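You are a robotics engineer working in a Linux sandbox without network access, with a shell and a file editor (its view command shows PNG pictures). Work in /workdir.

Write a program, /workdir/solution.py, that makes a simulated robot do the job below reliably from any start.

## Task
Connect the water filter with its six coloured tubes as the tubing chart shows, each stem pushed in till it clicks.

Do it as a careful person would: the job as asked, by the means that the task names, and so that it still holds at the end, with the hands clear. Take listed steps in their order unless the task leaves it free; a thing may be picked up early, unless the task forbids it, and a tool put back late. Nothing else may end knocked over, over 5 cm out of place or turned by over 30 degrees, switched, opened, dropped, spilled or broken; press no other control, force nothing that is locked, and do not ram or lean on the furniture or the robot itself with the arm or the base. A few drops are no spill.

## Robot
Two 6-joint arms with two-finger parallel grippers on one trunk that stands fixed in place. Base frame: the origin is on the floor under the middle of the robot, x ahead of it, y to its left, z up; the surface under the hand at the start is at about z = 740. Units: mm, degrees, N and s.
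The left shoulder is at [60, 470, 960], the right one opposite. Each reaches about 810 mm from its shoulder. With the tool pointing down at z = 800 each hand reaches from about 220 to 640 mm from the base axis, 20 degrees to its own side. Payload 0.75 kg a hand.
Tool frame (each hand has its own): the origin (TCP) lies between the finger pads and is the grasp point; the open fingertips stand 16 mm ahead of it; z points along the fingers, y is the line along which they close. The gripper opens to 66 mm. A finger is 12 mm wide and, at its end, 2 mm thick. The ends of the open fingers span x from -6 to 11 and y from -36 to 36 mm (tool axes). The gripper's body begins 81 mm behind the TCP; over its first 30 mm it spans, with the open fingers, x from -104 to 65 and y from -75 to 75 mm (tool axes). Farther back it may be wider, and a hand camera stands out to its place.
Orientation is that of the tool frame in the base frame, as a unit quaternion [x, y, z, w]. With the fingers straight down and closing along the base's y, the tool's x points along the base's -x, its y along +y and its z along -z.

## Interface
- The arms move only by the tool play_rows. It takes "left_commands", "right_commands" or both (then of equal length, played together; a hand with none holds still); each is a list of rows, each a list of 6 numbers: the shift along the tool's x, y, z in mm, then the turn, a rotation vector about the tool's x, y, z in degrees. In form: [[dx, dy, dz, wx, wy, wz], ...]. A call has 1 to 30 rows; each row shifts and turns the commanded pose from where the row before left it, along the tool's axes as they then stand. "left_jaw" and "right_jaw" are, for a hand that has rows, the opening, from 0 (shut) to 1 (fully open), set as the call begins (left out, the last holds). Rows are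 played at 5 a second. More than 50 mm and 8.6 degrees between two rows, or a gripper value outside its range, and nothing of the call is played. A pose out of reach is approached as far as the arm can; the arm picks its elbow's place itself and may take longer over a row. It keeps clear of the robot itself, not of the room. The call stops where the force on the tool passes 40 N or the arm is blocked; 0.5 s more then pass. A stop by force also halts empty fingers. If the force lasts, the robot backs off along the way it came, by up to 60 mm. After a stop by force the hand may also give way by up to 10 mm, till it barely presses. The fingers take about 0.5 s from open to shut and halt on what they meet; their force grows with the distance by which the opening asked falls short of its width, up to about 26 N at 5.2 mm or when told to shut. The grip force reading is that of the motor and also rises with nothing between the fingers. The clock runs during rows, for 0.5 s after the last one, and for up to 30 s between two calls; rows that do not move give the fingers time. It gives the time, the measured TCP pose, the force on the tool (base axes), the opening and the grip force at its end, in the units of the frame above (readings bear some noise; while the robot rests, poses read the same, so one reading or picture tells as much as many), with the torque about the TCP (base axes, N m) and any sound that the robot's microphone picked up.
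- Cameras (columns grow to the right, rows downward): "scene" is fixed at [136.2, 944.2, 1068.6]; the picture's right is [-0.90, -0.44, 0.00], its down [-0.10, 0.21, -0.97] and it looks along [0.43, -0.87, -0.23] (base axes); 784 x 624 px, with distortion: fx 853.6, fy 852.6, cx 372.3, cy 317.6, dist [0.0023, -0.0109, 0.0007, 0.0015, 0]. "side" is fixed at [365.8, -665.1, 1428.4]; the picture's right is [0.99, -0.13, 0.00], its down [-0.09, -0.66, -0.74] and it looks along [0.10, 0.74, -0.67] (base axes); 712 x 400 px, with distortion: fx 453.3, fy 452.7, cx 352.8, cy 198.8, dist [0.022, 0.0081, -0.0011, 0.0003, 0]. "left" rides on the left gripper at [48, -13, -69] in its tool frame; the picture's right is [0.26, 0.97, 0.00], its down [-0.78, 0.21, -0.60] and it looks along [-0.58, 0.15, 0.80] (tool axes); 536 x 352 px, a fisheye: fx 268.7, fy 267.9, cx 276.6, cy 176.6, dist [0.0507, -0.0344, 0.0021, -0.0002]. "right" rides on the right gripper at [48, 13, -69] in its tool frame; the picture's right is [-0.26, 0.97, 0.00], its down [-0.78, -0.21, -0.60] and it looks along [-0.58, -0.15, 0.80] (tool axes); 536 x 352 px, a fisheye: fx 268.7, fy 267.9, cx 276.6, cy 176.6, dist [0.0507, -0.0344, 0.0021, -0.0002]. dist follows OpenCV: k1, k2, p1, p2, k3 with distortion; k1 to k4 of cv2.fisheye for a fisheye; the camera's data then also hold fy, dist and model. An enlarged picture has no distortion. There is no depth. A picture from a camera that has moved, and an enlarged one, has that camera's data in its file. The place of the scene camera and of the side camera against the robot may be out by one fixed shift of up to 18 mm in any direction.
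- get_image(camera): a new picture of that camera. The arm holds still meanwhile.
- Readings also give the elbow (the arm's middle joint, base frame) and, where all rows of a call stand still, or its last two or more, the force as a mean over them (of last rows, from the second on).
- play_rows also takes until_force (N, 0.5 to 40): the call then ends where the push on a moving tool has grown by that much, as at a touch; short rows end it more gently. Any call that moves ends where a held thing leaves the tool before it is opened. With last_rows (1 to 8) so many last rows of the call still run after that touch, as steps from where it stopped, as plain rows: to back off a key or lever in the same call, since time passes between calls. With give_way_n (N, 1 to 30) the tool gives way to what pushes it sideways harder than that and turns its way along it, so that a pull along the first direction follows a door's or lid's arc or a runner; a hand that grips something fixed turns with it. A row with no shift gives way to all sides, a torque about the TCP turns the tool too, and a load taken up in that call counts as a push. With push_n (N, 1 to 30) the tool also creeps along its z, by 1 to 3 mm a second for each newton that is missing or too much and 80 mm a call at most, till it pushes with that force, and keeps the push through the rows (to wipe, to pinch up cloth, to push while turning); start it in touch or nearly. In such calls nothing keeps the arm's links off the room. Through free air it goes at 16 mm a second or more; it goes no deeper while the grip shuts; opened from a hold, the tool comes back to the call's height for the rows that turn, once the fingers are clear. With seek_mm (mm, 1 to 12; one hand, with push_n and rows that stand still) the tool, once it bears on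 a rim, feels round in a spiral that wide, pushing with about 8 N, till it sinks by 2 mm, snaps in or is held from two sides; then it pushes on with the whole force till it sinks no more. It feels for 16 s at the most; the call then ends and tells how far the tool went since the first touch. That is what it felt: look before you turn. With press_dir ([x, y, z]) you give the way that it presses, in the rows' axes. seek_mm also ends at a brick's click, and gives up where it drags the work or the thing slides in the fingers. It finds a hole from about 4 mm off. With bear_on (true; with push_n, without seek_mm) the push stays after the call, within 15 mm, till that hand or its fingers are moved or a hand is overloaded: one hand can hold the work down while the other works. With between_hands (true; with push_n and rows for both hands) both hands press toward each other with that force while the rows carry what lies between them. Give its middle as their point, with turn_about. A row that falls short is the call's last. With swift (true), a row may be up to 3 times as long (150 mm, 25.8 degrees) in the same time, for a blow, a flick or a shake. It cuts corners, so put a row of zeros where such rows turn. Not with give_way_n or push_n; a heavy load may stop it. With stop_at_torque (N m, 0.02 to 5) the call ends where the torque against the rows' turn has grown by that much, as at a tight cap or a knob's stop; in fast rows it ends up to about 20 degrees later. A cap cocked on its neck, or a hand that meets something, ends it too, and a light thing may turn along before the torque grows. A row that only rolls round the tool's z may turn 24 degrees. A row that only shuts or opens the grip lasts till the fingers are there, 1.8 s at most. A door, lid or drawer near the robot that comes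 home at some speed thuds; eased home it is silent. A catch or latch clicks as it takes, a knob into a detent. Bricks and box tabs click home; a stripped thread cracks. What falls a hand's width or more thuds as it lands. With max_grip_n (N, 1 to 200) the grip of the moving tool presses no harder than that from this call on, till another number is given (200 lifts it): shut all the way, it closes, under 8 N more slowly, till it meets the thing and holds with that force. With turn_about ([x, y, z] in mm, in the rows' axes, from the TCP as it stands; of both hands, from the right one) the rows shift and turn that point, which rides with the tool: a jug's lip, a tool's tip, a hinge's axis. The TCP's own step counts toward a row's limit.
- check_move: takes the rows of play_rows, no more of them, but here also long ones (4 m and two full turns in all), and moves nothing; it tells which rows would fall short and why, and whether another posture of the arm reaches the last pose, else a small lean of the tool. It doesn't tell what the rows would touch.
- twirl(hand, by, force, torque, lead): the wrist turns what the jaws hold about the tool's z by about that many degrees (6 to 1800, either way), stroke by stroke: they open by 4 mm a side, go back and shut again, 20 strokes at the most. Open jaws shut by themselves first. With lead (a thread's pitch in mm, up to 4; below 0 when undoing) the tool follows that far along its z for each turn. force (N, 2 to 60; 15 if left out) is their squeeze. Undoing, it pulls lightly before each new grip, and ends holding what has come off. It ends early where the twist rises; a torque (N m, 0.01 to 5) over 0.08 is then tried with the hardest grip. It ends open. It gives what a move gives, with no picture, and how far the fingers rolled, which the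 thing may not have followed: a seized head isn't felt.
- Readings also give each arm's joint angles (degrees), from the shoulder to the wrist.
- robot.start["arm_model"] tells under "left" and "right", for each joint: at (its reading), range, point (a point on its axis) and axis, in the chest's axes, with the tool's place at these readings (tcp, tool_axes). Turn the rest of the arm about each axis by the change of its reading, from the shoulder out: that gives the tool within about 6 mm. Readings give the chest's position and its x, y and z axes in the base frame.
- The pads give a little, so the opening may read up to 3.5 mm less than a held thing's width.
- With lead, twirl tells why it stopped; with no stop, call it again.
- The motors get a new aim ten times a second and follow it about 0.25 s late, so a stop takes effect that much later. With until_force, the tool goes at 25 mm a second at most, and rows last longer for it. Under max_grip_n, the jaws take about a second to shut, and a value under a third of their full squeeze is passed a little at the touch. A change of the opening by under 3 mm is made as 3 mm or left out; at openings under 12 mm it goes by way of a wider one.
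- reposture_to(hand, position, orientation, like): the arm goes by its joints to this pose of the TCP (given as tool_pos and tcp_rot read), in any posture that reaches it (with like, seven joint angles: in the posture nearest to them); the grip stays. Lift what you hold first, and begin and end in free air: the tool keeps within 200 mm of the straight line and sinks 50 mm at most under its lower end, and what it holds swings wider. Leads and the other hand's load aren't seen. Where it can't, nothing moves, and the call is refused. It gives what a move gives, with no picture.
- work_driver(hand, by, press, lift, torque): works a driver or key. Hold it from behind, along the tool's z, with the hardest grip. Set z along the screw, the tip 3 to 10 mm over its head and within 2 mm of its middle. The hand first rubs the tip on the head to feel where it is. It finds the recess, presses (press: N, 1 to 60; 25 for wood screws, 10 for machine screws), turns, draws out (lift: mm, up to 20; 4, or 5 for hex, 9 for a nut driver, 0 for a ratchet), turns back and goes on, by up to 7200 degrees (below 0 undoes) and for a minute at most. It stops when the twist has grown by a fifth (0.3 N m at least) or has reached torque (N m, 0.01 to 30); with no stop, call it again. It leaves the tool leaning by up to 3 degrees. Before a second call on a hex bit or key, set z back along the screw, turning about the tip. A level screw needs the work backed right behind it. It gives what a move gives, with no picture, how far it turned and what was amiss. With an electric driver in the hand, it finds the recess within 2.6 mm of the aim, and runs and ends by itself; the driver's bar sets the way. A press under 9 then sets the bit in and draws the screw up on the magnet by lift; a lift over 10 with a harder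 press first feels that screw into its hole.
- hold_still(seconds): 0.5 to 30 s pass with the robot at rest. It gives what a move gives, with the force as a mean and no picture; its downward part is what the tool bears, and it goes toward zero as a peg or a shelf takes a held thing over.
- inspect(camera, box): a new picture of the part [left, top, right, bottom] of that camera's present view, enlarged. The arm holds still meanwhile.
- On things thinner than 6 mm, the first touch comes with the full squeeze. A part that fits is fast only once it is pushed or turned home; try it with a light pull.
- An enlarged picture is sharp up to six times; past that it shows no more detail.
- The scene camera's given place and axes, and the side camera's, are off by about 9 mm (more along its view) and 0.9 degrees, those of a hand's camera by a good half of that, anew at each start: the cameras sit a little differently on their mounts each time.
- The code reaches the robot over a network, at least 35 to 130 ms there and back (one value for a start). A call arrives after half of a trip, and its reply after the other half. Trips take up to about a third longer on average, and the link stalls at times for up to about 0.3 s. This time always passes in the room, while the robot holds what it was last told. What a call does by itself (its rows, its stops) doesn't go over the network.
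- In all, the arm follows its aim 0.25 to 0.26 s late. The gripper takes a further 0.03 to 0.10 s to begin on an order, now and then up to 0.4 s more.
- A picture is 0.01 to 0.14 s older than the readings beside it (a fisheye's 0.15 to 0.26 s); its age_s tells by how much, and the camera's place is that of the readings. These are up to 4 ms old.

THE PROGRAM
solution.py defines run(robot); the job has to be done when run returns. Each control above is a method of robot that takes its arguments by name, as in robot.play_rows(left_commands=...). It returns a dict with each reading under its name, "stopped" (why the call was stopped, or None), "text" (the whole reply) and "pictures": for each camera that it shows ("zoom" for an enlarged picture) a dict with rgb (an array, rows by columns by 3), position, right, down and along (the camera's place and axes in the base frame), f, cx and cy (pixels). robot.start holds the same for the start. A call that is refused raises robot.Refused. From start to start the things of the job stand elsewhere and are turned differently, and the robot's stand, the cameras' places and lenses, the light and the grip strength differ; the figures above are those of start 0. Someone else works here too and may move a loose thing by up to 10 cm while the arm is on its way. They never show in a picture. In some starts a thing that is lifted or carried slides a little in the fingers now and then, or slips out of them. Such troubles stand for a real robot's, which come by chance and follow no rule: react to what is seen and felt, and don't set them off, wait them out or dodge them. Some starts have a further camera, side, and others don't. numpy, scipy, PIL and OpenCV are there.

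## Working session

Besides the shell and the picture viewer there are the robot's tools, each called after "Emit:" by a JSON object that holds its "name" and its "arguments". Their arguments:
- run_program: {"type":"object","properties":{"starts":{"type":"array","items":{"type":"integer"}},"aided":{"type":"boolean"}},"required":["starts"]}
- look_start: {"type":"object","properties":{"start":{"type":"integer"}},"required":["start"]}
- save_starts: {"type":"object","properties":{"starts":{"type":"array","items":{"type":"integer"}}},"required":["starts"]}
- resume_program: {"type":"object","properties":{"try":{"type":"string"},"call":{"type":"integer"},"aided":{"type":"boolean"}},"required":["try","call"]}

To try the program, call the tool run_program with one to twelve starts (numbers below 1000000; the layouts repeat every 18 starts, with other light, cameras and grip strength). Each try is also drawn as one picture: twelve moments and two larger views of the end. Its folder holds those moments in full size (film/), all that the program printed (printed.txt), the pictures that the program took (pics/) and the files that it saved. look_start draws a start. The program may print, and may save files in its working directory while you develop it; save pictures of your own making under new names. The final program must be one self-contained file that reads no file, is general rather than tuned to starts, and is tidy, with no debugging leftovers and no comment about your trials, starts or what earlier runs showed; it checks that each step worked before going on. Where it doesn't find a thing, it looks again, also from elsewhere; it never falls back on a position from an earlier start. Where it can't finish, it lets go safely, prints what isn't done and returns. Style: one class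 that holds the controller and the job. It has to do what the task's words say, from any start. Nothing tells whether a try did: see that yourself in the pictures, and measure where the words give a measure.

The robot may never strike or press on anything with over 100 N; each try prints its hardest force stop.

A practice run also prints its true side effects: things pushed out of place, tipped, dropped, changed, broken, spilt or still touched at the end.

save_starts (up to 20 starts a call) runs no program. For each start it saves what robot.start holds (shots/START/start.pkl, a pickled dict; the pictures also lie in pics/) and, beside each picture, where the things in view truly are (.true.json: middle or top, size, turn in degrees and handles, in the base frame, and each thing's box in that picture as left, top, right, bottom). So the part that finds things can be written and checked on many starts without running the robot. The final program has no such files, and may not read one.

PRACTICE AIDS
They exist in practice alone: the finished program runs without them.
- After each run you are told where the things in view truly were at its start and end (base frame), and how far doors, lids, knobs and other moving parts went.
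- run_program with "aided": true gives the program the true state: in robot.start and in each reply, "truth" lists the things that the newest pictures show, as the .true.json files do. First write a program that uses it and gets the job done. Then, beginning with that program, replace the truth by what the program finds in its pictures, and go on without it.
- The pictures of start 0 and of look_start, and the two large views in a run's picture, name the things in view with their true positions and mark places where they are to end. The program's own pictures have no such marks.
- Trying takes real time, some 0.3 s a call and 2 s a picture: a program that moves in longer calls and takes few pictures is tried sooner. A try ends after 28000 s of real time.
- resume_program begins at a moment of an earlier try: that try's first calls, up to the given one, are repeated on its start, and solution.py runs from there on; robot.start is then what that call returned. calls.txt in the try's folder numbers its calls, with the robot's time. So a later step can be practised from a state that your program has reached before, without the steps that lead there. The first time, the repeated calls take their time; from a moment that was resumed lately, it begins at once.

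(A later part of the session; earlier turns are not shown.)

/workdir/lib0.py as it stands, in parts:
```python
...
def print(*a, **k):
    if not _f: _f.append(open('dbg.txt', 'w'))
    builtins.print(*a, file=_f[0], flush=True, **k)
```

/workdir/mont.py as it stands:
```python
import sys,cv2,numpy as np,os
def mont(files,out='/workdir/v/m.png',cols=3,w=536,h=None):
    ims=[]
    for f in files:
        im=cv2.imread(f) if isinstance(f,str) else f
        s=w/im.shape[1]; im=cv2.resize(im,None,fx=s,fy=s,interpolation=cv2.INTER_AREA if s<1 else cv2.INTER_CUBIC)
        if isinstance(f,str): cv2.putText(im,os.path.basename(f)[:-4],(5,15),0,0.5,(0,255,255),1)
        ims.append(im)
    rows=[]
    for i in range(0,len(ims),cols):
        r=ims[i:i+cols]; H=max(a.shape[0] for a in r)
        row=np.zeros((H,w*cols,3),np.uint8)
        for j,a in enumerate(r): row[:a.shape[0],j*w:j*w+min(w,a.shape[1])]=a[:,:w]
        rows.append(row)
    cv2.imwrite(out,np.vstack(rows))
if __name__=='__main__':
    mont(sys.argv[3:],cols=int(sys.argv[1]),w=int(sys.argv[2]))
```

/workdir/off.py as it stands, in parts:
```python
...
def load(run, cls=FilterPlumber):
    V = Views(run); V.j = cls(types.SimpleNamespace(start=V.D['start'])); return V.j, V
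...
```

```bash
cd /workdir; cat src/7act.py src/9run.py; cat dev.py e0.py
```

```text
    # ---------------------------------------------------------------- taking and laying down

    def descend(self, thing, grip, backs):
        return all(self.go(grip.hand, self.grasp_pose(thing, grip, back), step=12, least=1) for back in backs)

    def take(self, colour, plug, grip):
        """Looks closely at a plug and grasps it; gives its pose in the grip, or None."""
        hand, views = grip.hand, []
        self.use(hand)
        if not self.go(hand, self.grasp_pose(plug, grip, 140), opening=grip.opening):
            return None
        for back, spread in ((70, [4, 4, 2, 0.12, 0.05]), (30, [2, 2, 1.5, 0.05, 0.05])):
            if not self.descend(plug, grip, [back]):
                return None
            views.append(self.look(hand, carry(np.linalg.inv(self.where(hand)), plug[:3]), 170))
            plug, fit = self.fit_plug(views, [self.camera(view) for view in views], colour, plug, np.array(spread))
            plug[2] = max(plug[2], BODY_RADIUS)
            if fit < 0.33:
                return None
        if not self.descend(plug, grip, (18, 12, 6, 0)) or not 11 < self.grip(hand) < 23:
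            return None
        grasp = np.linalg.inv(self.where(hand) @ FLIP)
        return np.r_[carry(grasp, plug[:3]) * [1, 0, 1], 0, np.arcsin((grasp[:3, :3] @ heading(*plug[3:]))[2])]

    def lift(self, hand):
        """Draws what is held back from under anything over its front, and raises it above the other tubes."""
        pose = frame(position=[0, 0, 8] + 18 * unit(self.where(hand)[:3, 0] * [1, 1, 0])) @ self.where(hand)
        grip = carry(pose, GRIP_POINT)
        return (self.go(hand, pose, step=10) and
                self.go(hand, frame(position=(min(0, -60 - grip[0]), 0, max(0, CARRY_HEIGHT - grip[2]))) @ pose, step=15))

    def lay_down(self, hand, goal):
        return self.go(hand, frame(position=(0, 0, 70)) @ goal, step=15) and self.go(hand, frame(position=(0, 0, 2)) @ goal, step=12)

    def let_go(self, hand):
        """Opens the fingers without pulling, and draws the hand back and up."""
        self.play(hand, self.holding_aim(hand))
        self.play(hand, self.aim[hand], max(24, self.reading[hand + '_gripper_width'] + 6), rest=3, max_grip_n=200)
        self.go(hand, self.where(hand) @ frame(position=(0, 0, -45)), step=10)
        self.play(hand, frame(position=(-20, 0, max(10, 170 - self.where(hand)[2, 3]))) @ self.aim[hand])
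        self.repose(hand, self.aim[hand])

    def shift(self, colour, piece, port, grip, goal):
        """Takes a tube behind its plug and moves it to where the plug can be grasped."""
        hand = grip.hand
        self.use(hand)
        self.setbacks['shift', port] += 1
        self.setbacks['connect', port] //= 2
        if (self.go(hand, self.grasp_pose(piece, grip, 140), opening=grip.opening)
                and self.descend(piece, grip, (60, 20, 10, 0)) and self.grip(hand, 12) > 3):
            if np.linalg.norm(goal[:3, 3] - self.where(hand)[:3, 3]) < 100:
                self.go(hand, frame(position=(0, 0, 6)) @ goal, step=10)
            elif self.lift(hand):
                self.lay_down(hand, goal)
        self.let_go(hand)

    # ---------------------------------------------------------------- plugging in

    def see_held(self, hand, colour, held, spread):
        """The held plug's pose in the grip, how well that fits, and the picture that shows it."""
        view = self.look(hand, carry(FLIP, held[:3] + 10 * heading(*held[3:])), 130, 1.4 if colour == 'white' else 0.45)
        held, fit = self.fit_plug([view], [FLIP @ self.mount[hand]], colour, held, np.array(spread), held=True)
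        return held, fit * (11 < self.reading[hand + '_gripper_width'] < 16.5), view

    @staticmethod
    def tip(held):
        """The held stem's tip in the tool's axes."""
        return carry(FLIP, held[:3] + STEM_END * heading(*held[3:]))

    def depth(self, hand, held):
        """How far the held stem's tip is beyond the face of the ports."""
        return carry(self.where(hand), self.tip(held))[0]

    def see_hole(self, view, port):
        rings = self.find_rings(view, PORTS[port], (4, 4), 0.2)
        return rings[0][1] if rings and rings[0][0] > 0.3 else None

    def bring(self, hand, held, roll, place, **options):
        """Moves the held stem's tip to a place, with the stem parallel to the ports."""
        rotation = attitude(0, -np.degrees(held[4]), roll)
        return self.go(hand, frame(rotation, place - rotation @ self.tip(held)), **options)

    def line_up(self, hand, colour, held, roll, port):
        """Holds the stem before the port till two looks agree on its pose; gives that pose and the hole, or None."""
        for look in range(3):
            if not (self.bring(hand, held, roll, PORTS[port] + [-38, 0, 3], step=10)
                    and self.bring(hand, held, roll, PORTS[port] + [-30, 0, 0], least=1)):
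                return None
            before = self.tip(held)
            held, fit, view = self.see_held(hand, colour, held, [1 + look / 2, 0.3, 1 + look / 2, 0.02, 0.06])
            if fit == 0 or not -3 < -np.degrees(held[4]) < 35:
                return None
            hole = self.see_hole(view, port)
            if hole is None:
                self.sight_ports(self.look(hand, carry(np.linalg.inv(self.where(hand)), PORTS[port]), 130), 10, [port])
            elif fit > 0.2 and np.linalg.norm(self.tip(held) - before) < 2.5:
                return held, hole
        return None

    def enter(self, hand, colour, held, port):
        """Brings the held stem into the port's mouth, aiming anew after each miss; gives its pose in the grip, or None."""
        seen, fit, _ = self.see_held(hand, colour, held, [2, 0.4, 1.5, 0.02, 0.1])
        held = seen if fit > 0.33 else held
        roll, early = self.best_push(hand, colour, port, -np.degrees(held[4]))[1], 0.0
        if fit == 0 or not self.bring(hand, held, roll, PORTS[port] + [-50, 0, CARRY_HEIGHT - PORT_HEIGHT], step=15):
            return None
        for attempt, (aside, above) in enumerate(AIMS):
            lined_up = self.line_up(hand, colour, held, roll, port)
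            if lined_up is None:
                return None
            held, hole = lined_up
            for gap in (23, 16, 10, 4, -1, -5, -8):
                if gap == -8 and self.depth(hand, held) < 2.2 - early:
                    break
                place = hole + [-gap, aside, above + 0.6 * early]
                if not self.bring(hand, held, roll, place, least=1, push=np.zeros(3) if gap < 0 else None):
                    return None
                self.trace(hand, held, hole, gap)
                if gap == 16 and attempt == 0:
                    nearer = self.see_hole(self.look(hand, self.tip(held), 130), port)
                    hole = hole if nearer is None else nearer
            depth = self.depth(hand, held)
            if depth > 5 - early:
                return held
            # A stem that meets the face early is farther from the camera, and so lower, than it looked.
            early = np.clip(0.6 - depth, 0, 1.5)
            if not self.go(hand, frame(position=(-14, 0, 0)) @ self.where(hand)) or depth < -4 and attempt:
                return None
        return None

    def push_home(self, hand, held):
        """Pushes along the port's axis, ever more firmly, till the stem clicks or turns out to be hindered."""
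        start, trim, self.clicked = self.where(hand), np.zeros(3), False
        line = place = carry(start, GRIP_POINT)
        for force in PUSHES:
            self.go(hand, frame(position=[place[0] - line[0] + 2, 0, 0] + trim) @ start,
                    push=np.array([force, 0, 0]), step=50, least=1, rest=2)
            place = carry(self.where(hand), GRIP_POINT)
            self.trace(hand, held, None, force, place - line)
            if self.clicked or force >= 12 and not 8.5 < self.depth(hand, held) < 20:
                return self.clicked
            trim = np.clip(trim + 0.5 * (line - place) * [0, 1, 1], -3, 3)
        return False

    def connect(self, colour, plug, port, grip):
        """Takes a plug to its port and pushes it home; lays it down again where it can't be got in."""
        hand = grip.hand
        held = gripped = self.take(colour, plug, grip)
        if held is not None and self.port_of(colour, plug) is None:
            held = self.enter(hand, colour, held, port) if self.lift(hand) else None
        if held is not None and self.push_home(hand, held):
            self.seated.add(port)
        else:
            self.setbacks['connect', port] += 1
        if held is None and gripped is not None and self.reading[hand + '_gripper_width'] > 5 and self.lift(hand):
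            place = carry(self.where(hand), GRIP_POINT)
            yaw = np.arctan2(*-self.where(hand)[1::-1, 0])
            plug = np.r_[place, yaw, 0]
            goal = self.best_place(colour, plug, port, grip, self.grasp_pose(plug, grip._replace(roll=np.clip(grip.roll, -10, 10))))[1]
            if goal is not None:
                self.lay_down(hand, goal)
        self.let_go(hand)

    # ---------------------------------------------------------------- the job

    def work(self):
        for hand in HANDS:
            self.park(hand)
        if all(self.get_bearings(hand) for hand in HANDS):
            for _ in range(MOST_STEPS):
                step = self.choose(self.survey([-105]))
                if step is None and len(self.seated) < len(PORTS):
                    step = self.choose(self.survey([-70, -200]))
                if step is None:
                    break
                step[1](*step[2])
        self.park(self.active)
        for colour, ports in CHART.items():
            for port in set(ports) - self.seated:
                print(f'Not done: the {colour} tube is not home in port {port}.')

def run(robot):
    FilterPlumber(robot).work()

# ======== development harness ========
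import pickle, builtins, time, traceback, sys
def fl(a, n=1): return ' '.join(f'{float(x):.{n}f}' for x in np.ravel(a))
np.set_printoptions(precision=2, suppress=True, linewidth=220)
_log = []
def dbg(*a, **k):
    if not _log: _log.append(open('dbg.txt', 'w'))
    builtins.print(*a, file=_log[0], flush=True, **k)
class Proxy:
    def __init__(s, robot):
        s.robot = robot; s.start = robot.start; s.Refused = robot.Refused; s.n = 0; s.calls = []; s.truth = robot.start.get('truth')
    def __getattr__(s, name):
        f = getattr(s.robot, name)
        def g(**k):
            r = f(**k); s.n += 1
            if r.get('truth'): s.truth = r['truth']
            s.calls.append((name, k, {a: b for a, b in r.items() if a != 'pictures'}))
            return r
        return g
class Dev(FilterPlumber):
    def __init__(s, robot):
        s.views = []; s.moves = []; s.steps = []; s.hole = PORTS[0]; s.found = {}
        super().__init__(robot)
    def look(s, hand, *a, **k):
        v = super().look(hand, *a, **k); v['n'] = s.robot.n; v['tag'] = sys._getframe(1).f_code.co_name; v['truth'] = s.robot.truth; v['i'] = len(s.views)
        v['cal'] = s.calibration[hand].copy(); v['mount'] = s.mount[hand].copy(); v['wood'] = s.wood.get(hand)
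        s.views.append({k: x for k, x in v.items() if k in ('f','cx','cy','hand','read','opening','jacobian','n','tag','truth','i','cal','mount','wood','shade')})
        return v
    def fit_plug(s, views, cameras, colour, start, spread, held=False):
        p, f = super().fit_plug(views, cameras, colour, start, spread, held)
        s.views[views[-1]['i']].setdefault('fits', []).append(dict(camera=cameras[-1], colour=colour, start=start, spread=spread, held=held, plug=p.copy(), fit=f))
        if views[-1]['tag'] != 'survey': dbg(f"  v{views[-1]['i']} {'held' if held else views[-1]['tag']} {colour} {fl(p[:3])} {fl(np.degrees(p[3:]))} fit {f:.2f}" + (f' tip {fl(s.tip(p))} w {views[-1]["opening"]}' if held else ''))
        return p, f
    def see_hole(s, view, port):
        r = super().see_hole(view, port); s.views[view['i']]['hole'] = r
        dbg('    hole', None if r is None else fl(r - PORTS[port])); s.hole = PORTS[port] if r is None else r
        return r
    def find_fingers(s, h, v):
        m = s.mount[h][:3, 3].copy(); q = super().find_fingers(h, v); dbg('fingers', h, f'{q:.2f}', fl(s.mount[h][:3, 3] - m)); return q
    def get_bearings(s, h):
        r = super().get_bearings(h)
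        if r:
            m = s.calibrate(h); c = s.calibration[h]; dbg('cal', h, len(m), f'{np.median(m):.2f} {m.max():.2f}', fl(c[:3] + BOARD_GUESS), '|', fl(np.degrees(c[3:10])), '|', fl(c[10:13]), fl(np.degrees(c[13:])))
        return r
    def find_plugs(s, views, colour):
        r = super().find_plugs(views, colour); s.found[colour] = r; return r
    def choose(s, views):
        before = set(s.seated); t = time.process_time(); r = super().choose(views)
        s.steps.append(dict(views=[v['i'] for v in views], seated=before, setbacks=Counter(s.setbacks), plugs=dict(s.found), tubes={c: p.astype(np.float16) for c, p in s.tubes.items()}, n=s.robot.n,
                            step=r and (r[0], r[1].__name__, [tuple(a) if isinstance(a, Grip) else a for a in r[2]])))
        dbg(f'STEP {len(s.steps) - 1} views {views[0]["i"]}-{views[-1]["i"]} call {s.robot.n} t {s.reading["t"]:.0f} cpu {time.process_time() - t:.0f} seated {sorted(s.seated)}' + (f' REOPENED {before - s.seated}' if before - s.seated else ''))
        if r:
            g = r[2][3]; dbg(f'{r[1].__name__.upper()} {r[2][0]} port {r[2][2]} cost {r[0]:.0f} at {fl(r[2][1][:3], 0)} {fl(np.degrees(r[2][1][3:]), 0)} grip {g.cost:.0f} {g.hand} {fl(g[2:], 0)}' + (f' -> {fl(r[2][4][:3, 3], 0)}' if len(r[2]) > 4 else ''))
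        return r
    def connect(s, colour, plug, port, *a):
        s.hole = PORTS[port]; r = super().connect(colour, plug, port, *a); dbg('RESULT', colour, port, port in s.seated, 'call', s.robot.n); return r
    def grip(s, h, *a):
        w = super().grip(h, *a); dbg('  grip', w, 'call', s.robot.n); return w
    def trace(s, h, held, hole, gap, off=None):
        t = carry(s.where(h), s.tip(held)) - s.hole
        if off is not None: dbg(f'      push {gap:.0f} tip {fl(t)} grip {fl(off)} F {fl(s.reading.get(h + "_mean force", s.reading[h + "_force"]), 0)}', 'CLICK' * s.clicked)
        elif gap < 5: dbg(f'     gap {gap} tip {fl(t)} F {fl(s.reading[h + "_force"], 0)}')
    def go(s, h, goal, *a, **k):
        if s.angles_for(h, goal) is None: dbg('   UNREACHABLE', sys._getframe(1).f_code.co_name, h, fl(goal[:3, 3], 0))
        return super().go(h, goal, *a, **k)
    def play(s, h, goal, *a, **k):
        q0 = s.inverse(h, s.read_pose(h)); c0 = s.inverse(h, s.aim[h]); r = super().play(h, goal, *a, **k); who = sys._getframe(1).f_code.co_name
        s.moves.append((h, who, q0, c0, s.inverse(h, s.read_pose(h)), s.inverse(h, goal), r, s.robot.n, s.reading[h + '_force'], s.reading[h + '_gripper_width']))
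        if not r: dbg('   STOP', s.robot.n, s.reading['stopped'])
        if 'thud' in s.reading['text']: dbg('   THUD', s.robot.n)
        return r
    def save(s):
        st = dict(s.robot.start); st['pictures'] = {k: {a: b for a, b in p.items() if a != 'rgb'} for k, p in st['pictures'].items()}
        pickle.dump(dict(start=st, views=s.views, calls=s.robot.calls, moves=s.moves, steps=s.steps), open('D.pkl', 'wb'))
def run(robot):
    d = Exp(Proxy(robot))
    try: d.work()
    except Exception: dbg(traceback.format_exc()); builtins.print('EXC', traceback.format_exc()[-300:])
    d.save(); builtins.print('seated', len(d.seated), 'steps', len(d.steps))
Exp = Dev
```

```bash
cd /workdir; ls runs | tail -20; python3 sum.py runs/025_*; cat pv.py st.sh sum.py t19.py; nproc
```

```text
022_start2
022_start3
022_start4
022_start5
023_start4
023_start5
024_start0
024_start1
025_start10
025_start11
025_start12
025_start13
025_start2
025_start3
025_start4
025_start5
025_start6
025_start7
025_start8
025_start9
025_start10 0:YEL10 1:BLU9 2:BLU6x2 3:BLA7 4:BLA8x3 5:GRE4x2 6:GRE5x2 7:WHI3 8:WHI2 9:RED0 10:RED1 11:-
025_start11 0:YEL10 1:sblu9 2:BLU9 3:blu6(held) 4:blu6x2(enter) 5:sblu6 6:BLU6x2 7:BLA7 8:BLA8 9:GRE4x3 10:WHI3x2 11:WHI2 12:sgre5 13:gre5(held) 14:sgre5 15:GRE5x2 16:RED0 17:- 18:red1(nofit)U
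025_start12 0:YEL10 1:sblu9 2:BLU9 3:BLU6 4:GRE4 5:GRE5 6:WHI3 7:WHI2 8:BLA7x2 9:BLA8 10:RED0 11:RED1 12:-
025_start13 0:YEL10 1:BLU9 2:BLU6 3:bla7(held) 4:bla8(nofit) 5:WHI3 6:WHI2 7:BLA7 8:bla8(nofit) 9:GRE4 10:sgre5 11:GRE5x2 12:BLA8 13:RED0 14:RED1 15:-
025_start2 0:YEL10 1:BLU9 2:BLU6 3:BLA8 4:bla7(nofit) 5:bla7(nofit) 6:WHI3x3 7:WHI2 8:sbla7 9:RED0!REOPEN 10:RED1 11:sbla8(w13.0) 12:bla8(nofit) 13:bla8(nofit) 14:bla8(nofit) 15:bla7(nofit) 16:bla7(nofit) 17:sgre4 18:bla7(nofit) 19:sbla7 20:bla7(nofit) 21:bla8(nofit) 22:gre4(w0.0) 23:sbla8(w0.2) 24:GRE5 25:GRE4 26:BLA8 27:sbla7 28:BLA7 29:-
025_start3 0:YEL10 1:sblu9 2:BLU9 3:BLU6 4:BLA7 5:bla8(nofit) 6:bla8(nofit) 7:sbla8 8:BLA8 9:whi3x2(enter) 10:GRE4 11:WHI2 12:sgre5 13:GRE5 14:swhi3 15:WHI3 16:RED0x3 17:sred1(w0.6) 18:whi3(nofit)!REOPEN 19:whi3(nofit) 20:whi3(nofit) 21:red1(nofit) 22:whi3(nofit) 23:sred1(w0.0) 24:swhi3 25:whi3(push) 26:whi3(push) 27:whi3(push) 28:red1(nofit) 29:whi3(push) 30:whi3(push) 31:red1(nofit) 32:sred1 33:red1(w0.0) 34:sred1 35:red1(nofit)
025_start4 0:YEL10 1:sblu9 2:BLU9 3:BLU6x2 4:GRE4x2 5:GRE5 6:bla7(held) 7:whi3x3(enter) 8:WHI2 9:BLA7x2 10:bla8x4(enter) 11:BLA8x2 12:whi3(held) 13:swhi3 14:RED0 15:WHI3 16:RED1x2 17:-
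025_start5 0:YEL10 1:GRE4 2:GRE5 3:sblu9 4:BLU9 5:BLA8 6:blu6x6(enter)U 7:blu6(held) 8:sblu6 9:BLU6x2 10:bla7(nofit) 11:bla7(w0.0) 12:WHI3 13:WHI2 14:sbla7 15:RED0 16:bla7(nofit) 17:bla7(nofit) 18:red1(push) 19:RED1 20:- 21:bla7(nofit) 22:sbla7(w0.0) 23:- 24:bla7(nofit) 25:bla7(nofit) 26:sbla7(w0.0) 27:- 28:bla7(nofit) 29:bla7(nofit) 30:bla7(nofit) 31:bla7(nofit) 32:- 33:bla7(nofit) 34:sbla7(w0.0) 35:bla7(nofit) 36:bla7(nofit) 37:- 38:bla7(nofit) 39:bla7(nofit) 40:sbla7(w0.0)
025_start6 0:YEL10 1:BLU9 2:BLU6x2 3:BLA7 4:BLA8 5:WHI3 6:WHI2 7:sred0 8:RED0 9:sred1 10:RED1 11:sgre4 12:GRE4 13:sgre5 14:gre5(w10.8) 15:gre5(held) 16:gre5(push) 17:GRE5 18:-
025_start7 0:YEL10 1:sblu9 2:BLU9 3:blu6(held) 4:BLU6x2 5:gre4(held) 6:BLA8 7:bla7(push) 8:BLA7 9:WHI2 10:whi3(nofit) 11:whi3(nofit) 12:gre4(held) 13:GRE5 14:sgre4 15:gre4(held) 16:GRE4 17:swhi3 18:whi3x8(enter) 19:WHI3 20:red0(held) 21:RED0 22:sred1 23:RED1 24:-
025_start8 0:YEL10 1:BLU9 2:BLU6 3:BLA7 4:bla8(nofit) 5:bla8(nofit)U
025_start9 0:YEL10 1:sblu9 2:BLU9 3:BLU6 4:GRE4 5:GRE5 6:BLA7 7:sbla8 8:WHI3 9:WHI2 10:sbla8 11:RED0 12:RED1x2 13:sbla8 14:bla8(stop) 15:bla8(nofit) 16:bla8(nofit) 17:sbla8 18:bla8(nofit)U
# pv.py run:step...  : plan views of logged surveys
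from off import *
import sys
ims=[]; C={}
for a in sys.argv[1:]:
    r,k=a.split(':'); run=sorted(glob.glob(f'runs/*_start{r}'))[-1] if '_' not in r else 'runs/'+r.replace('_','_start')
    if run not in C: C[run]=pickle.load(open(run+'/D.pkl','rb'))
    s=C[run]['steps'][int(k)]; im=plan_view({c:p.astype(float) for c,p in s['tubes'].items()},s['plugs'],1.1,s['seated'])[20:450]
    st=s['step']
    if st:
        p=st[2][1]; top=lambda p:(int((170-p[1])*1.1),int((120-p[0])*1.1)-20); cv2.circle(im,top(p),14,(0,255,255),2)
        if len(st[2])>4: cv2.arrowedLine(im,top(p),top(st[2][4][:3,3]),(0,255,255),2)
    cv2.putText(im,f"{a} {st and (st[1],st[2][0],st[2][2])}",(5,420),0,1,(0,255,255),2); ims.append(im)
mont(ims,cols=3,w=520)
#!/bin/bash
# st.sh run:step ... : log of steps
for a in "$@"; do r=${a%%:*}; k=${a##*:}; if [[ $r == *_* ]]; then d=runs/${r/_/_start}; else d=$(ls -d runs/*_start$r | tail -1); fi; echo "== $a"; awk -v k=$k '/^STEP/{on=($2==k); next} on' $d/dbg.txt | grep -v "gap 4\|push [1235] " | cut -c1-140; done
# one line per run: the steps and how they ended
import sys,re
for run in sys.argv[1:]:
    T=open(run+'/dbg.txt').read().split('STEP ')[1:]; out=[]
    for s in T:
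        k=s.split()[0]; m=re.search(r'(CONNECT|SHIFT) (\w+) port (\d+) cost (\S+)',s); ro='!REOPEN' if 'REOPENED' in s else ''
        if not m: out.append(f'{k}:-{ro}'); continue
        g=re.search(r'  grip ([\d.]+) call',s); n=len(re.findall('gap -5',s)); U='U' if 'UNREACH' in s else ''
        if m[1]=='SHIFT': r='' if g and float(g[1])>3 and float(g[1])<7.5 else f'(w{g[1] if g else "-"})'; out.append(f'{k}:s{m[2][:3]}{m[3]}{r}{U}{ro}')
        else:
            ok='True call' in s
            why='' if ok else '(nofit)' if not g and 'STOP' not in s else '(stop)' if not g else f'(w{g[1]})' if not 11<float(g[1])<16.5 else '(push)' if 'push' in s else '(enter)' if n else '(held)' if 'held' in s else '(lift)'
            out.append(f'{k}:{m[2][:3].upper() if ok else m[2][:3]}{m[3]}{"x%d"%n if n>1 else ""}{why}{U}{ro}')
    print(run[5:],' '.join(out))
# t19.py run step... : redo perception + choice on logged surveys
from off import *
import sys
ims=[]; j,V=load(sys.argv[1])
for k in sys.argv[2:]:
    s=V.D['steps'][int(k)]; views=setup(j,V,s['views']); j.seated=set(s['seated']); j.setbacks=Counter(s['setbacks'])
    t=time.time(); j.tubes=C={c:j.trace_tube(views,c) for c in CHART}; t1=time.time(); P={c:type(j).find_plugs(j,views,c) for c in CHART}; t2=time.time()
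    j.find_plugs=lambda v,c:P[c]
    st=j.choose(views); print(k,'time',fl([t1-t,t2-t1,time.time()-t2],1), st and (fl(st[0],0), st[1].__name__, st[2][0], fl(st[2][1],0), st[2][2], fl(st[2][3][0],0), st[2][3][1:], [fl(g[:3,3],0) for g in st[2][4:]]))
    im=plan_view(C,P,1.1,j.seated)[:430]; cv2.putText(im,k,(5,420),0,.7,(0,255,255),2); ims.append(im)
mont(ims,cols=2,w=780)
2
```

View /workdir/start0/pics/000_side.png

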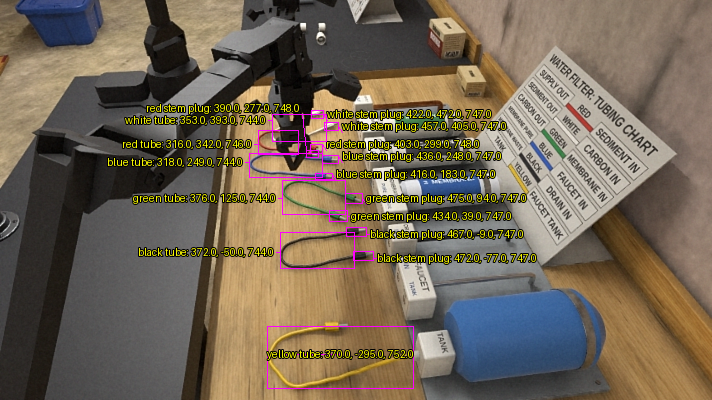

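```bash
cd /workdir; cat off.py; python3 pv.py 2:0 3:0 4:0 5:0 6:0 7:0 8:0 9:0 10:0 11:0 12:0 13:0
```

```text
import pickle, glob, os, time, numpy as np, cv2, types
from core import *
from mont import mont
np.set_printoptions(precision=2, suppress=True, linewidth=220)
class Views:
    def __init__(s, run):
        s.D = pickle.load(open(run + '/D.pkl', 'rb')); s.files = [f for f in sorted(glob.glob(run + '/pics/*zoom*.png'), key=lambda f: int(os.path.basename(f).split('_')[0])) if not os.path.basename(f).startswith('000')]
        s.meta = s.D['views']
    def __len__(s): return len(s.meta)
    def __getitem__(s, i):
        v = dict(s.meta[i]); v['rgb'] = cv2.imread(s.files[i])[..., ::-1].copy(); v['log'] = np.log(v['rgb'].astype(np.float32) + 8); v['light'] = v['log'].mean(2); v['i'] = i; v.setdefault('shade', 0.0 if v['tag'] == 'station' else .45)
        s.j.mount[v['hand']] = v['mount']; v['open'] = s.j.beside_fingers(v)
        return v
    def where(s, **k): return [i for i, m in enumerate(s.meta) if all(m.get(a) == b for a, b in k.items())]
def load(run, cls=FilterPlumber):
    V = Views(run); V.j = cls(types.SimpleNamespace(start=V.D['start'])); return V.j, V
def dots(im, uv, c=(0, 255, 0), r=1):
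    for p in np.reshape(uv, (-1, 2)):
        if np.isfinite(p).all() and abs(p).max() < 5000: cv2.circle(im, (int(round(p[0] * 8)), int(round(p[1] * 8))), int(r * 8), c, -1, cv2.LINE_AA, 3)
    return im
def bgr(v): return v['rgb'][..., ::-1].copy()
def fl(a, n=2): return ' '.join(f'{float(x):.{n}f}' for x in np.ravel(a))

PEN = dict(red=(0, 0, 255), green=(0, 170, 0), blue=(255, 60, 0), yellow=(0, 200, 230), black=(0, 0, 0), white=(255, 255, 255))
def setup(j, V, idx):
    views = [V[i] for i in idx]
    for v in views:
        h = v['hand']; j.calibration[h] = v['cal']
        w = [m['wood'] for m in V.meta if m['hand'] == h and m['wood'] is not None]
        if w: j.wood[h] = w[0]
        else: j.learn_wood([v])
    return views
def plan_view(clouds, plugs, k=1.6, seated=()):
    im = np.full((int(470 * k), int(950 * k), 3), 150, np.uint8)
    top = lambda p: np.stack([(170 - p[..., 1]) * k, (10 - p[..., 0]) * k + 110 * k], -1); side = lambda p: np.stack([(170 - p[..., 1]) * k, (105 - p[..., 2]) * k], -1)
    for i, p in enumerate(PORTS): cv2.putText(im, str(i), tuple(top(p).astype(int).tolist()), 0, .5, (0, 255, 0) if i in seated else (60, 60, 60), 2)
    for c, P in clouds.items(): dots(im, top(P), PEN[c], 1); dots(im, side(P), PEN[c], .6)
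    for c, L in plugs.items():
        for f, p in L:
            a, b = top(p[:3] - 12 * heading(*p[3:])).astype(int).tolist(), top(p[:3] + 28 * heading(*p[3:])).astype(int).tolist()
            cv2.arrowedLine(im, a, b, (255, 0, 255), 1, cv2.LINE_AA); cv2.putText(im, f'{f:.2f}/{p[2]:.0f}', (a[0] + 10, a[1] + 10), 0, .45, (255, 255, 0), 1)
    return im
```

View /workdir/v/m.png

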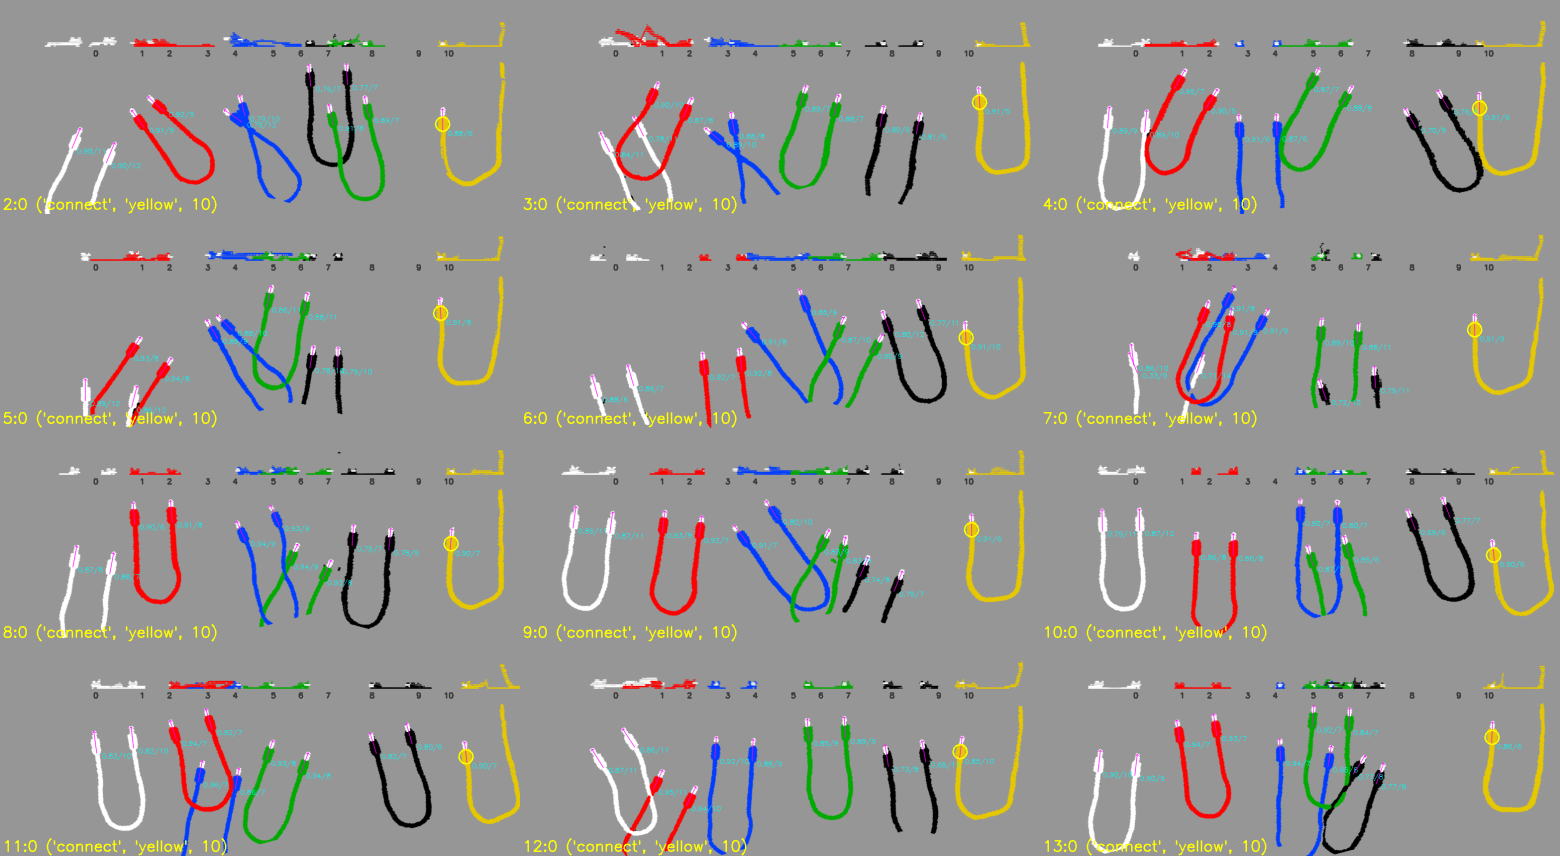

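```bash
cd /workdir; python3 pv.py 2:2 3:3 4:3 5:5 6:2 7:3 8:2 9:3 10:2 11:3 12:3 13:2; cp v/m.png v/m1.png; python3 pv.py 6:3 6:5 6:7 10:3 10:5 10:7 12:4 12:6 12:8 10:11 12:12 13:15
```

```text
(no output)
```

View /workdir/v/m1.png

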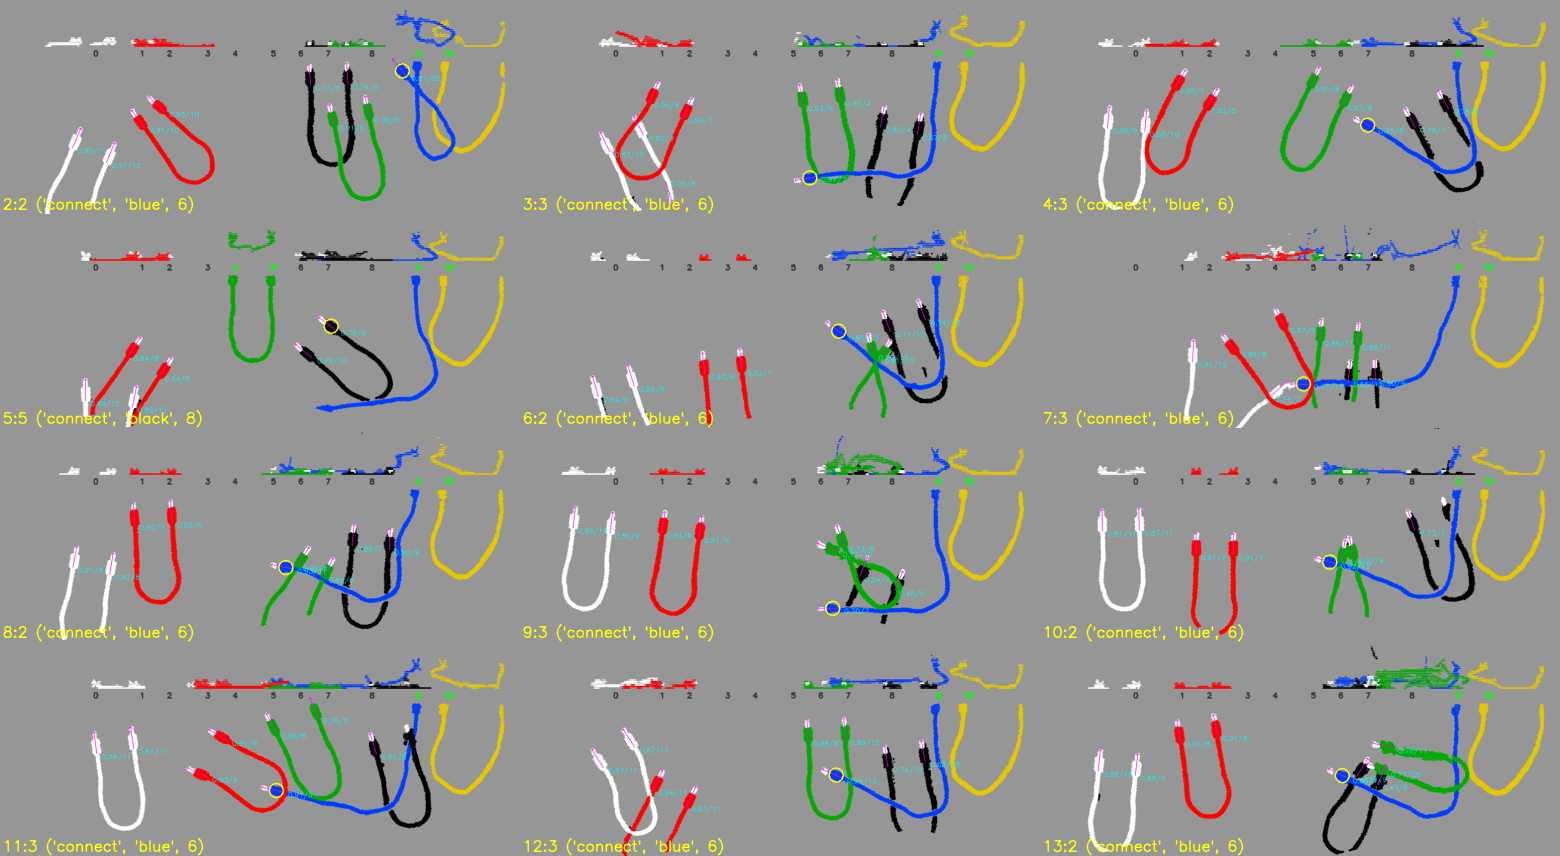

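View /workdir/v/m.png

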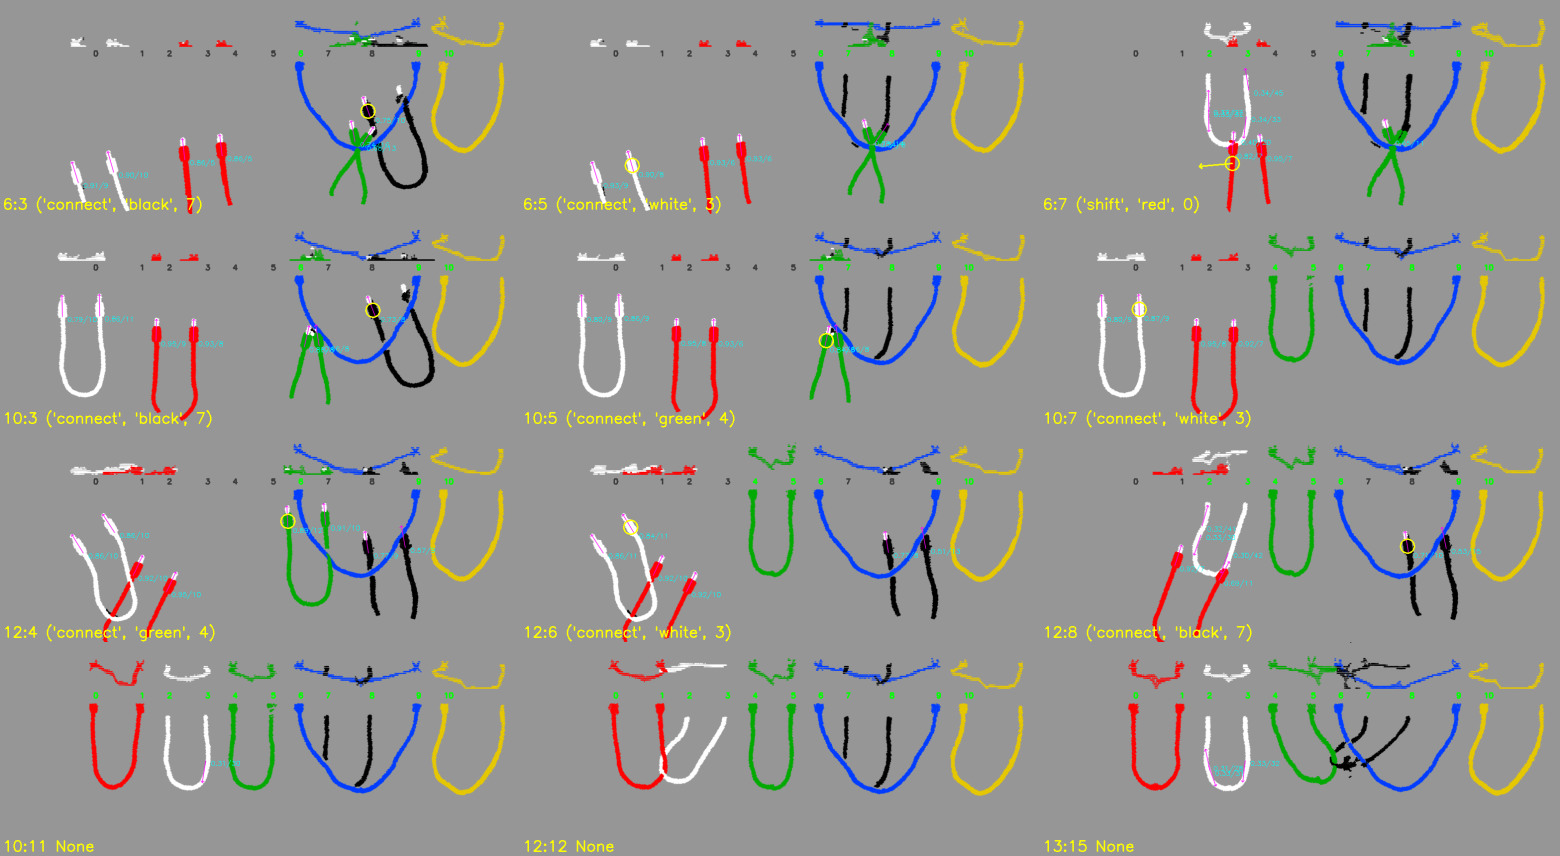

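```bash
cd /workdir; ls shots | tr '\n' ' '; python3 - <<'E'
import json,glob,numpy as np
for s in range(18):
    T={}
    for f in glob.glob(f'shots/{s}/pics/*.true.json'):
        d=json.load(open(f)); d=d if isinstance(d,list) else d.get('things',d)
        for t in d: T[(t['name'],tuple(np.round(t.get('middle',t.get('top')))))]=t
    if s==0: print(sorted(set(k[0] for k in T))); print(list(T.values())[0])
    o=[]
    for c in ('white','red','blue','green','black'):
        P=[k[1] for k in T if k[0]==c+' stem plug']; M=[k[1] for k in T if k[0]==c+' tube']
        o.append(f"{c[:3]} "+' '.join(f'({p[0]:.0f},{p[1]:.0f})' for p in P)+' m'+' '.join(f'({p[0]:.0f},{p[1]:.0f})' for p in M))
    print(s,' | '.join(o))
E
```

```text
0 1 10 11 12 13 14 15 16 17 2 3 4 5 6 7 8 9 AttributeError: 'NoneType' object has no attribute 'rint'

The above exception was the direct cause of the following exception:

Traceback (most recent call last):
  File "<stdin>", line 6, in <module>
TypeError: loop of ufunc does not support argument 0 of type NoneType which has no callable rint method
```

```bash
cd /workdir; cat t26.py | head -60; grep -h "^cal left" runs/025_*/dbg.txt | cut -c1-60; cat e8.py | head -30
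```

```text
from off import *
for run,k in (('025_start7',10),('025_start4',12),('024_start0',17)):
    j,V=load('runs/'+run); s=V.D['steps'][k]; views=setup(j,V,s['views']); j.seated=set(s['seated']); j.tubes={'white':j.trace_tube(views,'white')}
    print(run,k)
    for l,r in j.spot_plugs(j.tubes['white'],'white'):
        for flip in (0,1):
            r=r+[0,0,0,np.pi*flip,0]
            sh=sorted(views,key=lambda v:abs(j.camera(v)[1,3]-r[1]))[:3]
            p,f=j.fit_plug(sh,[j.camera(v) for v in sh],'white',r,np.array([2.5,2,3,.15,.06])); print('  ',flip,f'{l:.2f}',fl(r[:3],0),f'{np.degrees(r[3]):.0f}','->',fl(p[:3],0),f'{np.degrees(p[3]):.0f} fit {f:.2f}')
def both(upper,lower):
    t=cKDTree(lower[:,:2]); a=np.radians(np.arange(0,180,22.5)); d=np.c_[np.cos(a),np.sin(a)]; P=np.unique((upper[:,:2]/1.5).round(),axis=0)*1.5; P=P[t.query(P)[0]<8]
    hit=np.zeros(len(P),bool)
    for r in (6,9):
        hit|=((t.query(P[:,None]+r*d)[0]<1.5)&(t.query(P[:,None]-r*d)[0]<1.5)).any(1)
    return P[hit]
for r in range(2,14):
    D=pickle.load(open(f'runs/025_start{r}/D.pkl','rb')); T={c:p.astype(float) for c,p in D['steps'][0]['tubes'].items()}; cs=list(T); out=[]
    for a in range(6):
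        for b in range(a):
            n,m=len(both(T[cs[a]],T[cs[b]])),len(both(T[cs[b]],T[cs[a]]))
            if n+m: out.append(f'{cs[a]}/{cs[b]} {n}:{m}')
    print(r,out)
cal left 27 0.21 0.38 468.7 360.7 740.4 | -0.3 0.0 1.0 0.1 -
cal left 30 0.19 0.36 571.3 373.2 737.8 | 0.1 -0.0 -0.3 0.1 
cal left 29 0.22 1.16 567.8 467.2 734.9 | 0.0 -0.0 0.2 0.2 0
cal left 28 0.12 0.41 521.7 470.7 740.9 | -0.0 -0.0 -0.1 -0.
cal left 27 0.21 0.51 508.4 264.1 737.6 | -0.1 0.0 0.6 0.1 0
cal left 30 0.22 0.52 566.4 372.2 739.2 | 0.0 -0.0 -0.2 0.0 
cal left 29 0.32 0.91 513.6 383.9 731.8 | -0.4 -0.0 -1.3 1.3
cal left 29 0.16 0.40 573.4 432.0 739.9 | 0.1 0.0 -1.1 0.3 -
cal left 31 0.24 0.56 571.4 382.3 743.1 | 0.0 0.0 -1.2 0.1 -
cal left 29 0.16 0.86 576.0 434.2 738.0 | 0.3 0.0 -1.3 0.4 -
cal left 30 0.17 0.48 513.2 314.4 740.6 | -0.3 0.0 0.5 -0.2 
cal left 30 0.18 0.46 515.0 419.2 745.2 | -0.2 0.0 0.1 -0.1 
class Exp(Dev):
    def truths(s, colour, tag):
        s.robot.get_image(camera='scene')
        dbg('   truth', tag, [(fl(x['centre'], 0), x.get('yaw'), x.get('tilt')) for x in s.robot.truth or [] if x['name'].startswith(colour)])
    def work(s):
        for hand in HANDS: s.park(hand)
        for hand in HANDS: s.get_bearings(hand)
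        for colour, port, y, lead in (('yellow', 10, -650, 0), ('black', 8, -480, -1), ('black', 7, -430, 1), ('green', 4, -350, 1), ('green', 5, -330, -1), ('white', 3, 0, -1), ('white', 2, -100, 1)):
            found = sorted(s.scan(y, [colour]), key=lambda a: -a[0])[:2 - sum(p in s.seated for p in CHART[colour]) - (colour == 'yellow')]
            if not found: continue
            plug = max(found, key=lambda a: lead * a[2][1])[2]
            plan = s.plan(plug, port)
            if plan is None: continue
            _, hand, lean, r1, r2 = plan; lean = max(lean, 18)
            held = s.take(hand, colour, plug, lean, r1)
            if held is not None and port in (8, 4, 3):
                pose = s.where(hand); s.truths(colour, 70)
                for up in (30, 60, 90, 130):
                    s.go(hand, frame(position=(0, 0, up)) @ pose, step=15); s.truths(colour, 70 + up)
                held = s.see_held(hand, colour, held, [1, .3, 1, .02, .15])[0]
            if held is not None and s.insert(hand, colour, held, port, r2): s.seated.add(port)
            s.let_go(hand); s.truths(colour, 'end')
        s.park(s.active)
```

```bash
cd /workdir; python3 - <<'E'
import json,glob,numpy as np
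for s in range(18):
    T={}
    for f in glob.glob(f'shots/{s}/pics/*.true.json'):
        d=json.load(open(f)); d=d if isinstance(d,list) else d.get('things',d)
        for t in d: T[(t['name'],tuple(np.round(t['centre'])))]=t
    if s==0: print(sorted(set(k[0] for k in T)))
    o=[]
    for c in ('white','red','blue','green','black'):
        P=[k[1] for k in T if k[0]==c+' stem plug']; M=[k[1] for k in T if k[0]==c+' tube']
        o.append(f"{c[:3]} "+' '.join(f'({p[0]:.0f},{p[1]:.0f})' for p in P)+' m'+' '.join(f'({p[0]:.0f},{p[1]:.0f})' for p in M))
    print(s,' | '.join(o))
E
```

```text
['black stem plug', 'black tube', 'blue stem plug', 'blue tube', 'green stem plug', 'green tube', 'red stem plug', 'red tube', 'white stem plug', 'white tube', 'yellow tube']
0 whi (422,472) (457,405) m(353,393) | red (403,299) (390,277) m(316,342) | blu (436,248) (416,183) m(318,249) | gre (475,94) (434,39) m(376,125) | bla (467,-9) (472,-77) m(372,-50)
1 whi (513,408) (521,340) m(420,362) | red (529,289) (524,221) m(429,263) | blu (447,184) (487,145) m(386,85) | gre (499,45) (469,-19) m(396,56) | bla (432,-109) (405,-171) m(328,-101)
2 whi (371,302) (345,239) m(267,308) | red (406,190) (433,156) m(347,108) | blu (410,15) (429,-2) m(328,-51) | gre (411,-164) (427,-229) m(323,-217) | bla (484,-125) (486,-193) m(387,-162)
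3 whi (412,384) (442,323) m(339,310) | red (503,295) (475,234) m(404,309) | blu (425,186) (447,151) m(342,117) | gre (496,23) (478,-38) m(393,19) | bla (458,-120) (445,-187) m(355,-134)
4 whi (405,413) (398,345) m(304,388) | red (474,284) (438,226) m(369,299) | blu (389,176) (391,108) m(277,139) | gre (478,40) (445,-19) m(374,55) | bla (404,-134) (436,-194) m(334,-210)
5 whi (352,435) (339,345) m(248,399) | red (431,345) (393,288) m(331,371) | blu (462,203) (474,179) m(379,123) | gre (524,98) (511,31) m(421,85) | bla (413,20) (410,-28) m(314,4)
6 whi (357,402) (376,337) m(273,341) | red (398,205) (406,137) m(304,160) | blu (458,120) (517,23) m(392,13) | gre (467,-45) (435,-113) m(362,-37) | bla (477,-129) (498,-194) m(394,-191)
7 whi (415,422) (401,299) m(313,371) | red (495,290) (481,245) m(395,296) | blu (523,245) (482,184) m(403,268) | gre (464,78) (456,10) m(362,53) | bla (352,74) (376,-21) m(269,7)
8 whi (386,351) (374,284) m(283,335) | red (464,243) (469,175) m(369,202) | blu (433,48) (462,-14) m(339,-12) | gre (392,-48) (362,-109) m(288,-37) | bla (425,-156) (417,-224) m(324,-179)
9 whi (458,490) (448,423) m(356,470) | red (450,327) (440,260) m(348,308) | blu (427,186) (473,129) m(358,91) | gre (419,33) (405,-2) m(321,49) | bla (369,-39) (343,-102) m(265,-34)
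10 whi (404,427) (406,359) m(307,391) | red (361,255) (359,187) m(262,223) | blu (422,65) (419,-3) m(307,33) | gre (338,46) (355,-20) m(252,-12) | bla (403,-137) (426,-201) m(322,-202)
11 whi (489,366) (498,299) m(397,319) | red (510,224) (531,159) m(428,165) | blu (436,174) (422,108) m(318,163) | gre (474,48) (452,-16) m(370,49) | bla (487,-141) (504,-207) m(401,-200)
12 whi (461,499) (498,442) m(390,433) | red (421,389) (391,328) m(318,402) | blu (480,283) (475,215) m(364,257) | gre (512,114) (515,47) m(416,75) | bla (464,-30) (474,-97) m(372,-79)
13 whi (406,531) (398,463) m(304,508) | red (460,386) (471,319) m(369,337) | blu (425,201) (413,111) m(306,166) | gre (486,141) (482,75) m(386,115) | bla (397,56) (382,18) m(301,79)
14 whi (489,333) (492,265) m(393,293) | red (360,192) (371,125) m(269,142) | blu (491,189) (457,130) m(376,213) | gre (533,-20) (534,-88) m(436,-56) | bla (530,-171) (523,-239) m(429,-196)
15 whi (477,344) (512,286) m(411,264) | red (497,174) (531,115) m(424,106) | blu (392,57) (394,30) m(286,27) | gre (429,-79) (413,-143) m(328,-81) | bla (495,-227) (520,-290) m(417,-296)
16 whi (440,421) (443,353) m(344,382) | red (492,276) (469,212) m(388,276) | blu (488,142) (504,76) m(386,82) | gre (420,33) (449,-8) m(354,-41) | bla (518,-56) (492,-119) m(415,-49)
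17 whi (527,439) (520,371) m(426,415) | red (379,250) (389,183) m(287,203) | blu (467,148) (451,81) m(347,128) | gre (455,17) (481,-36) m(380,-52) | bla (433,-116) (426,-161) m(333,-123)
```

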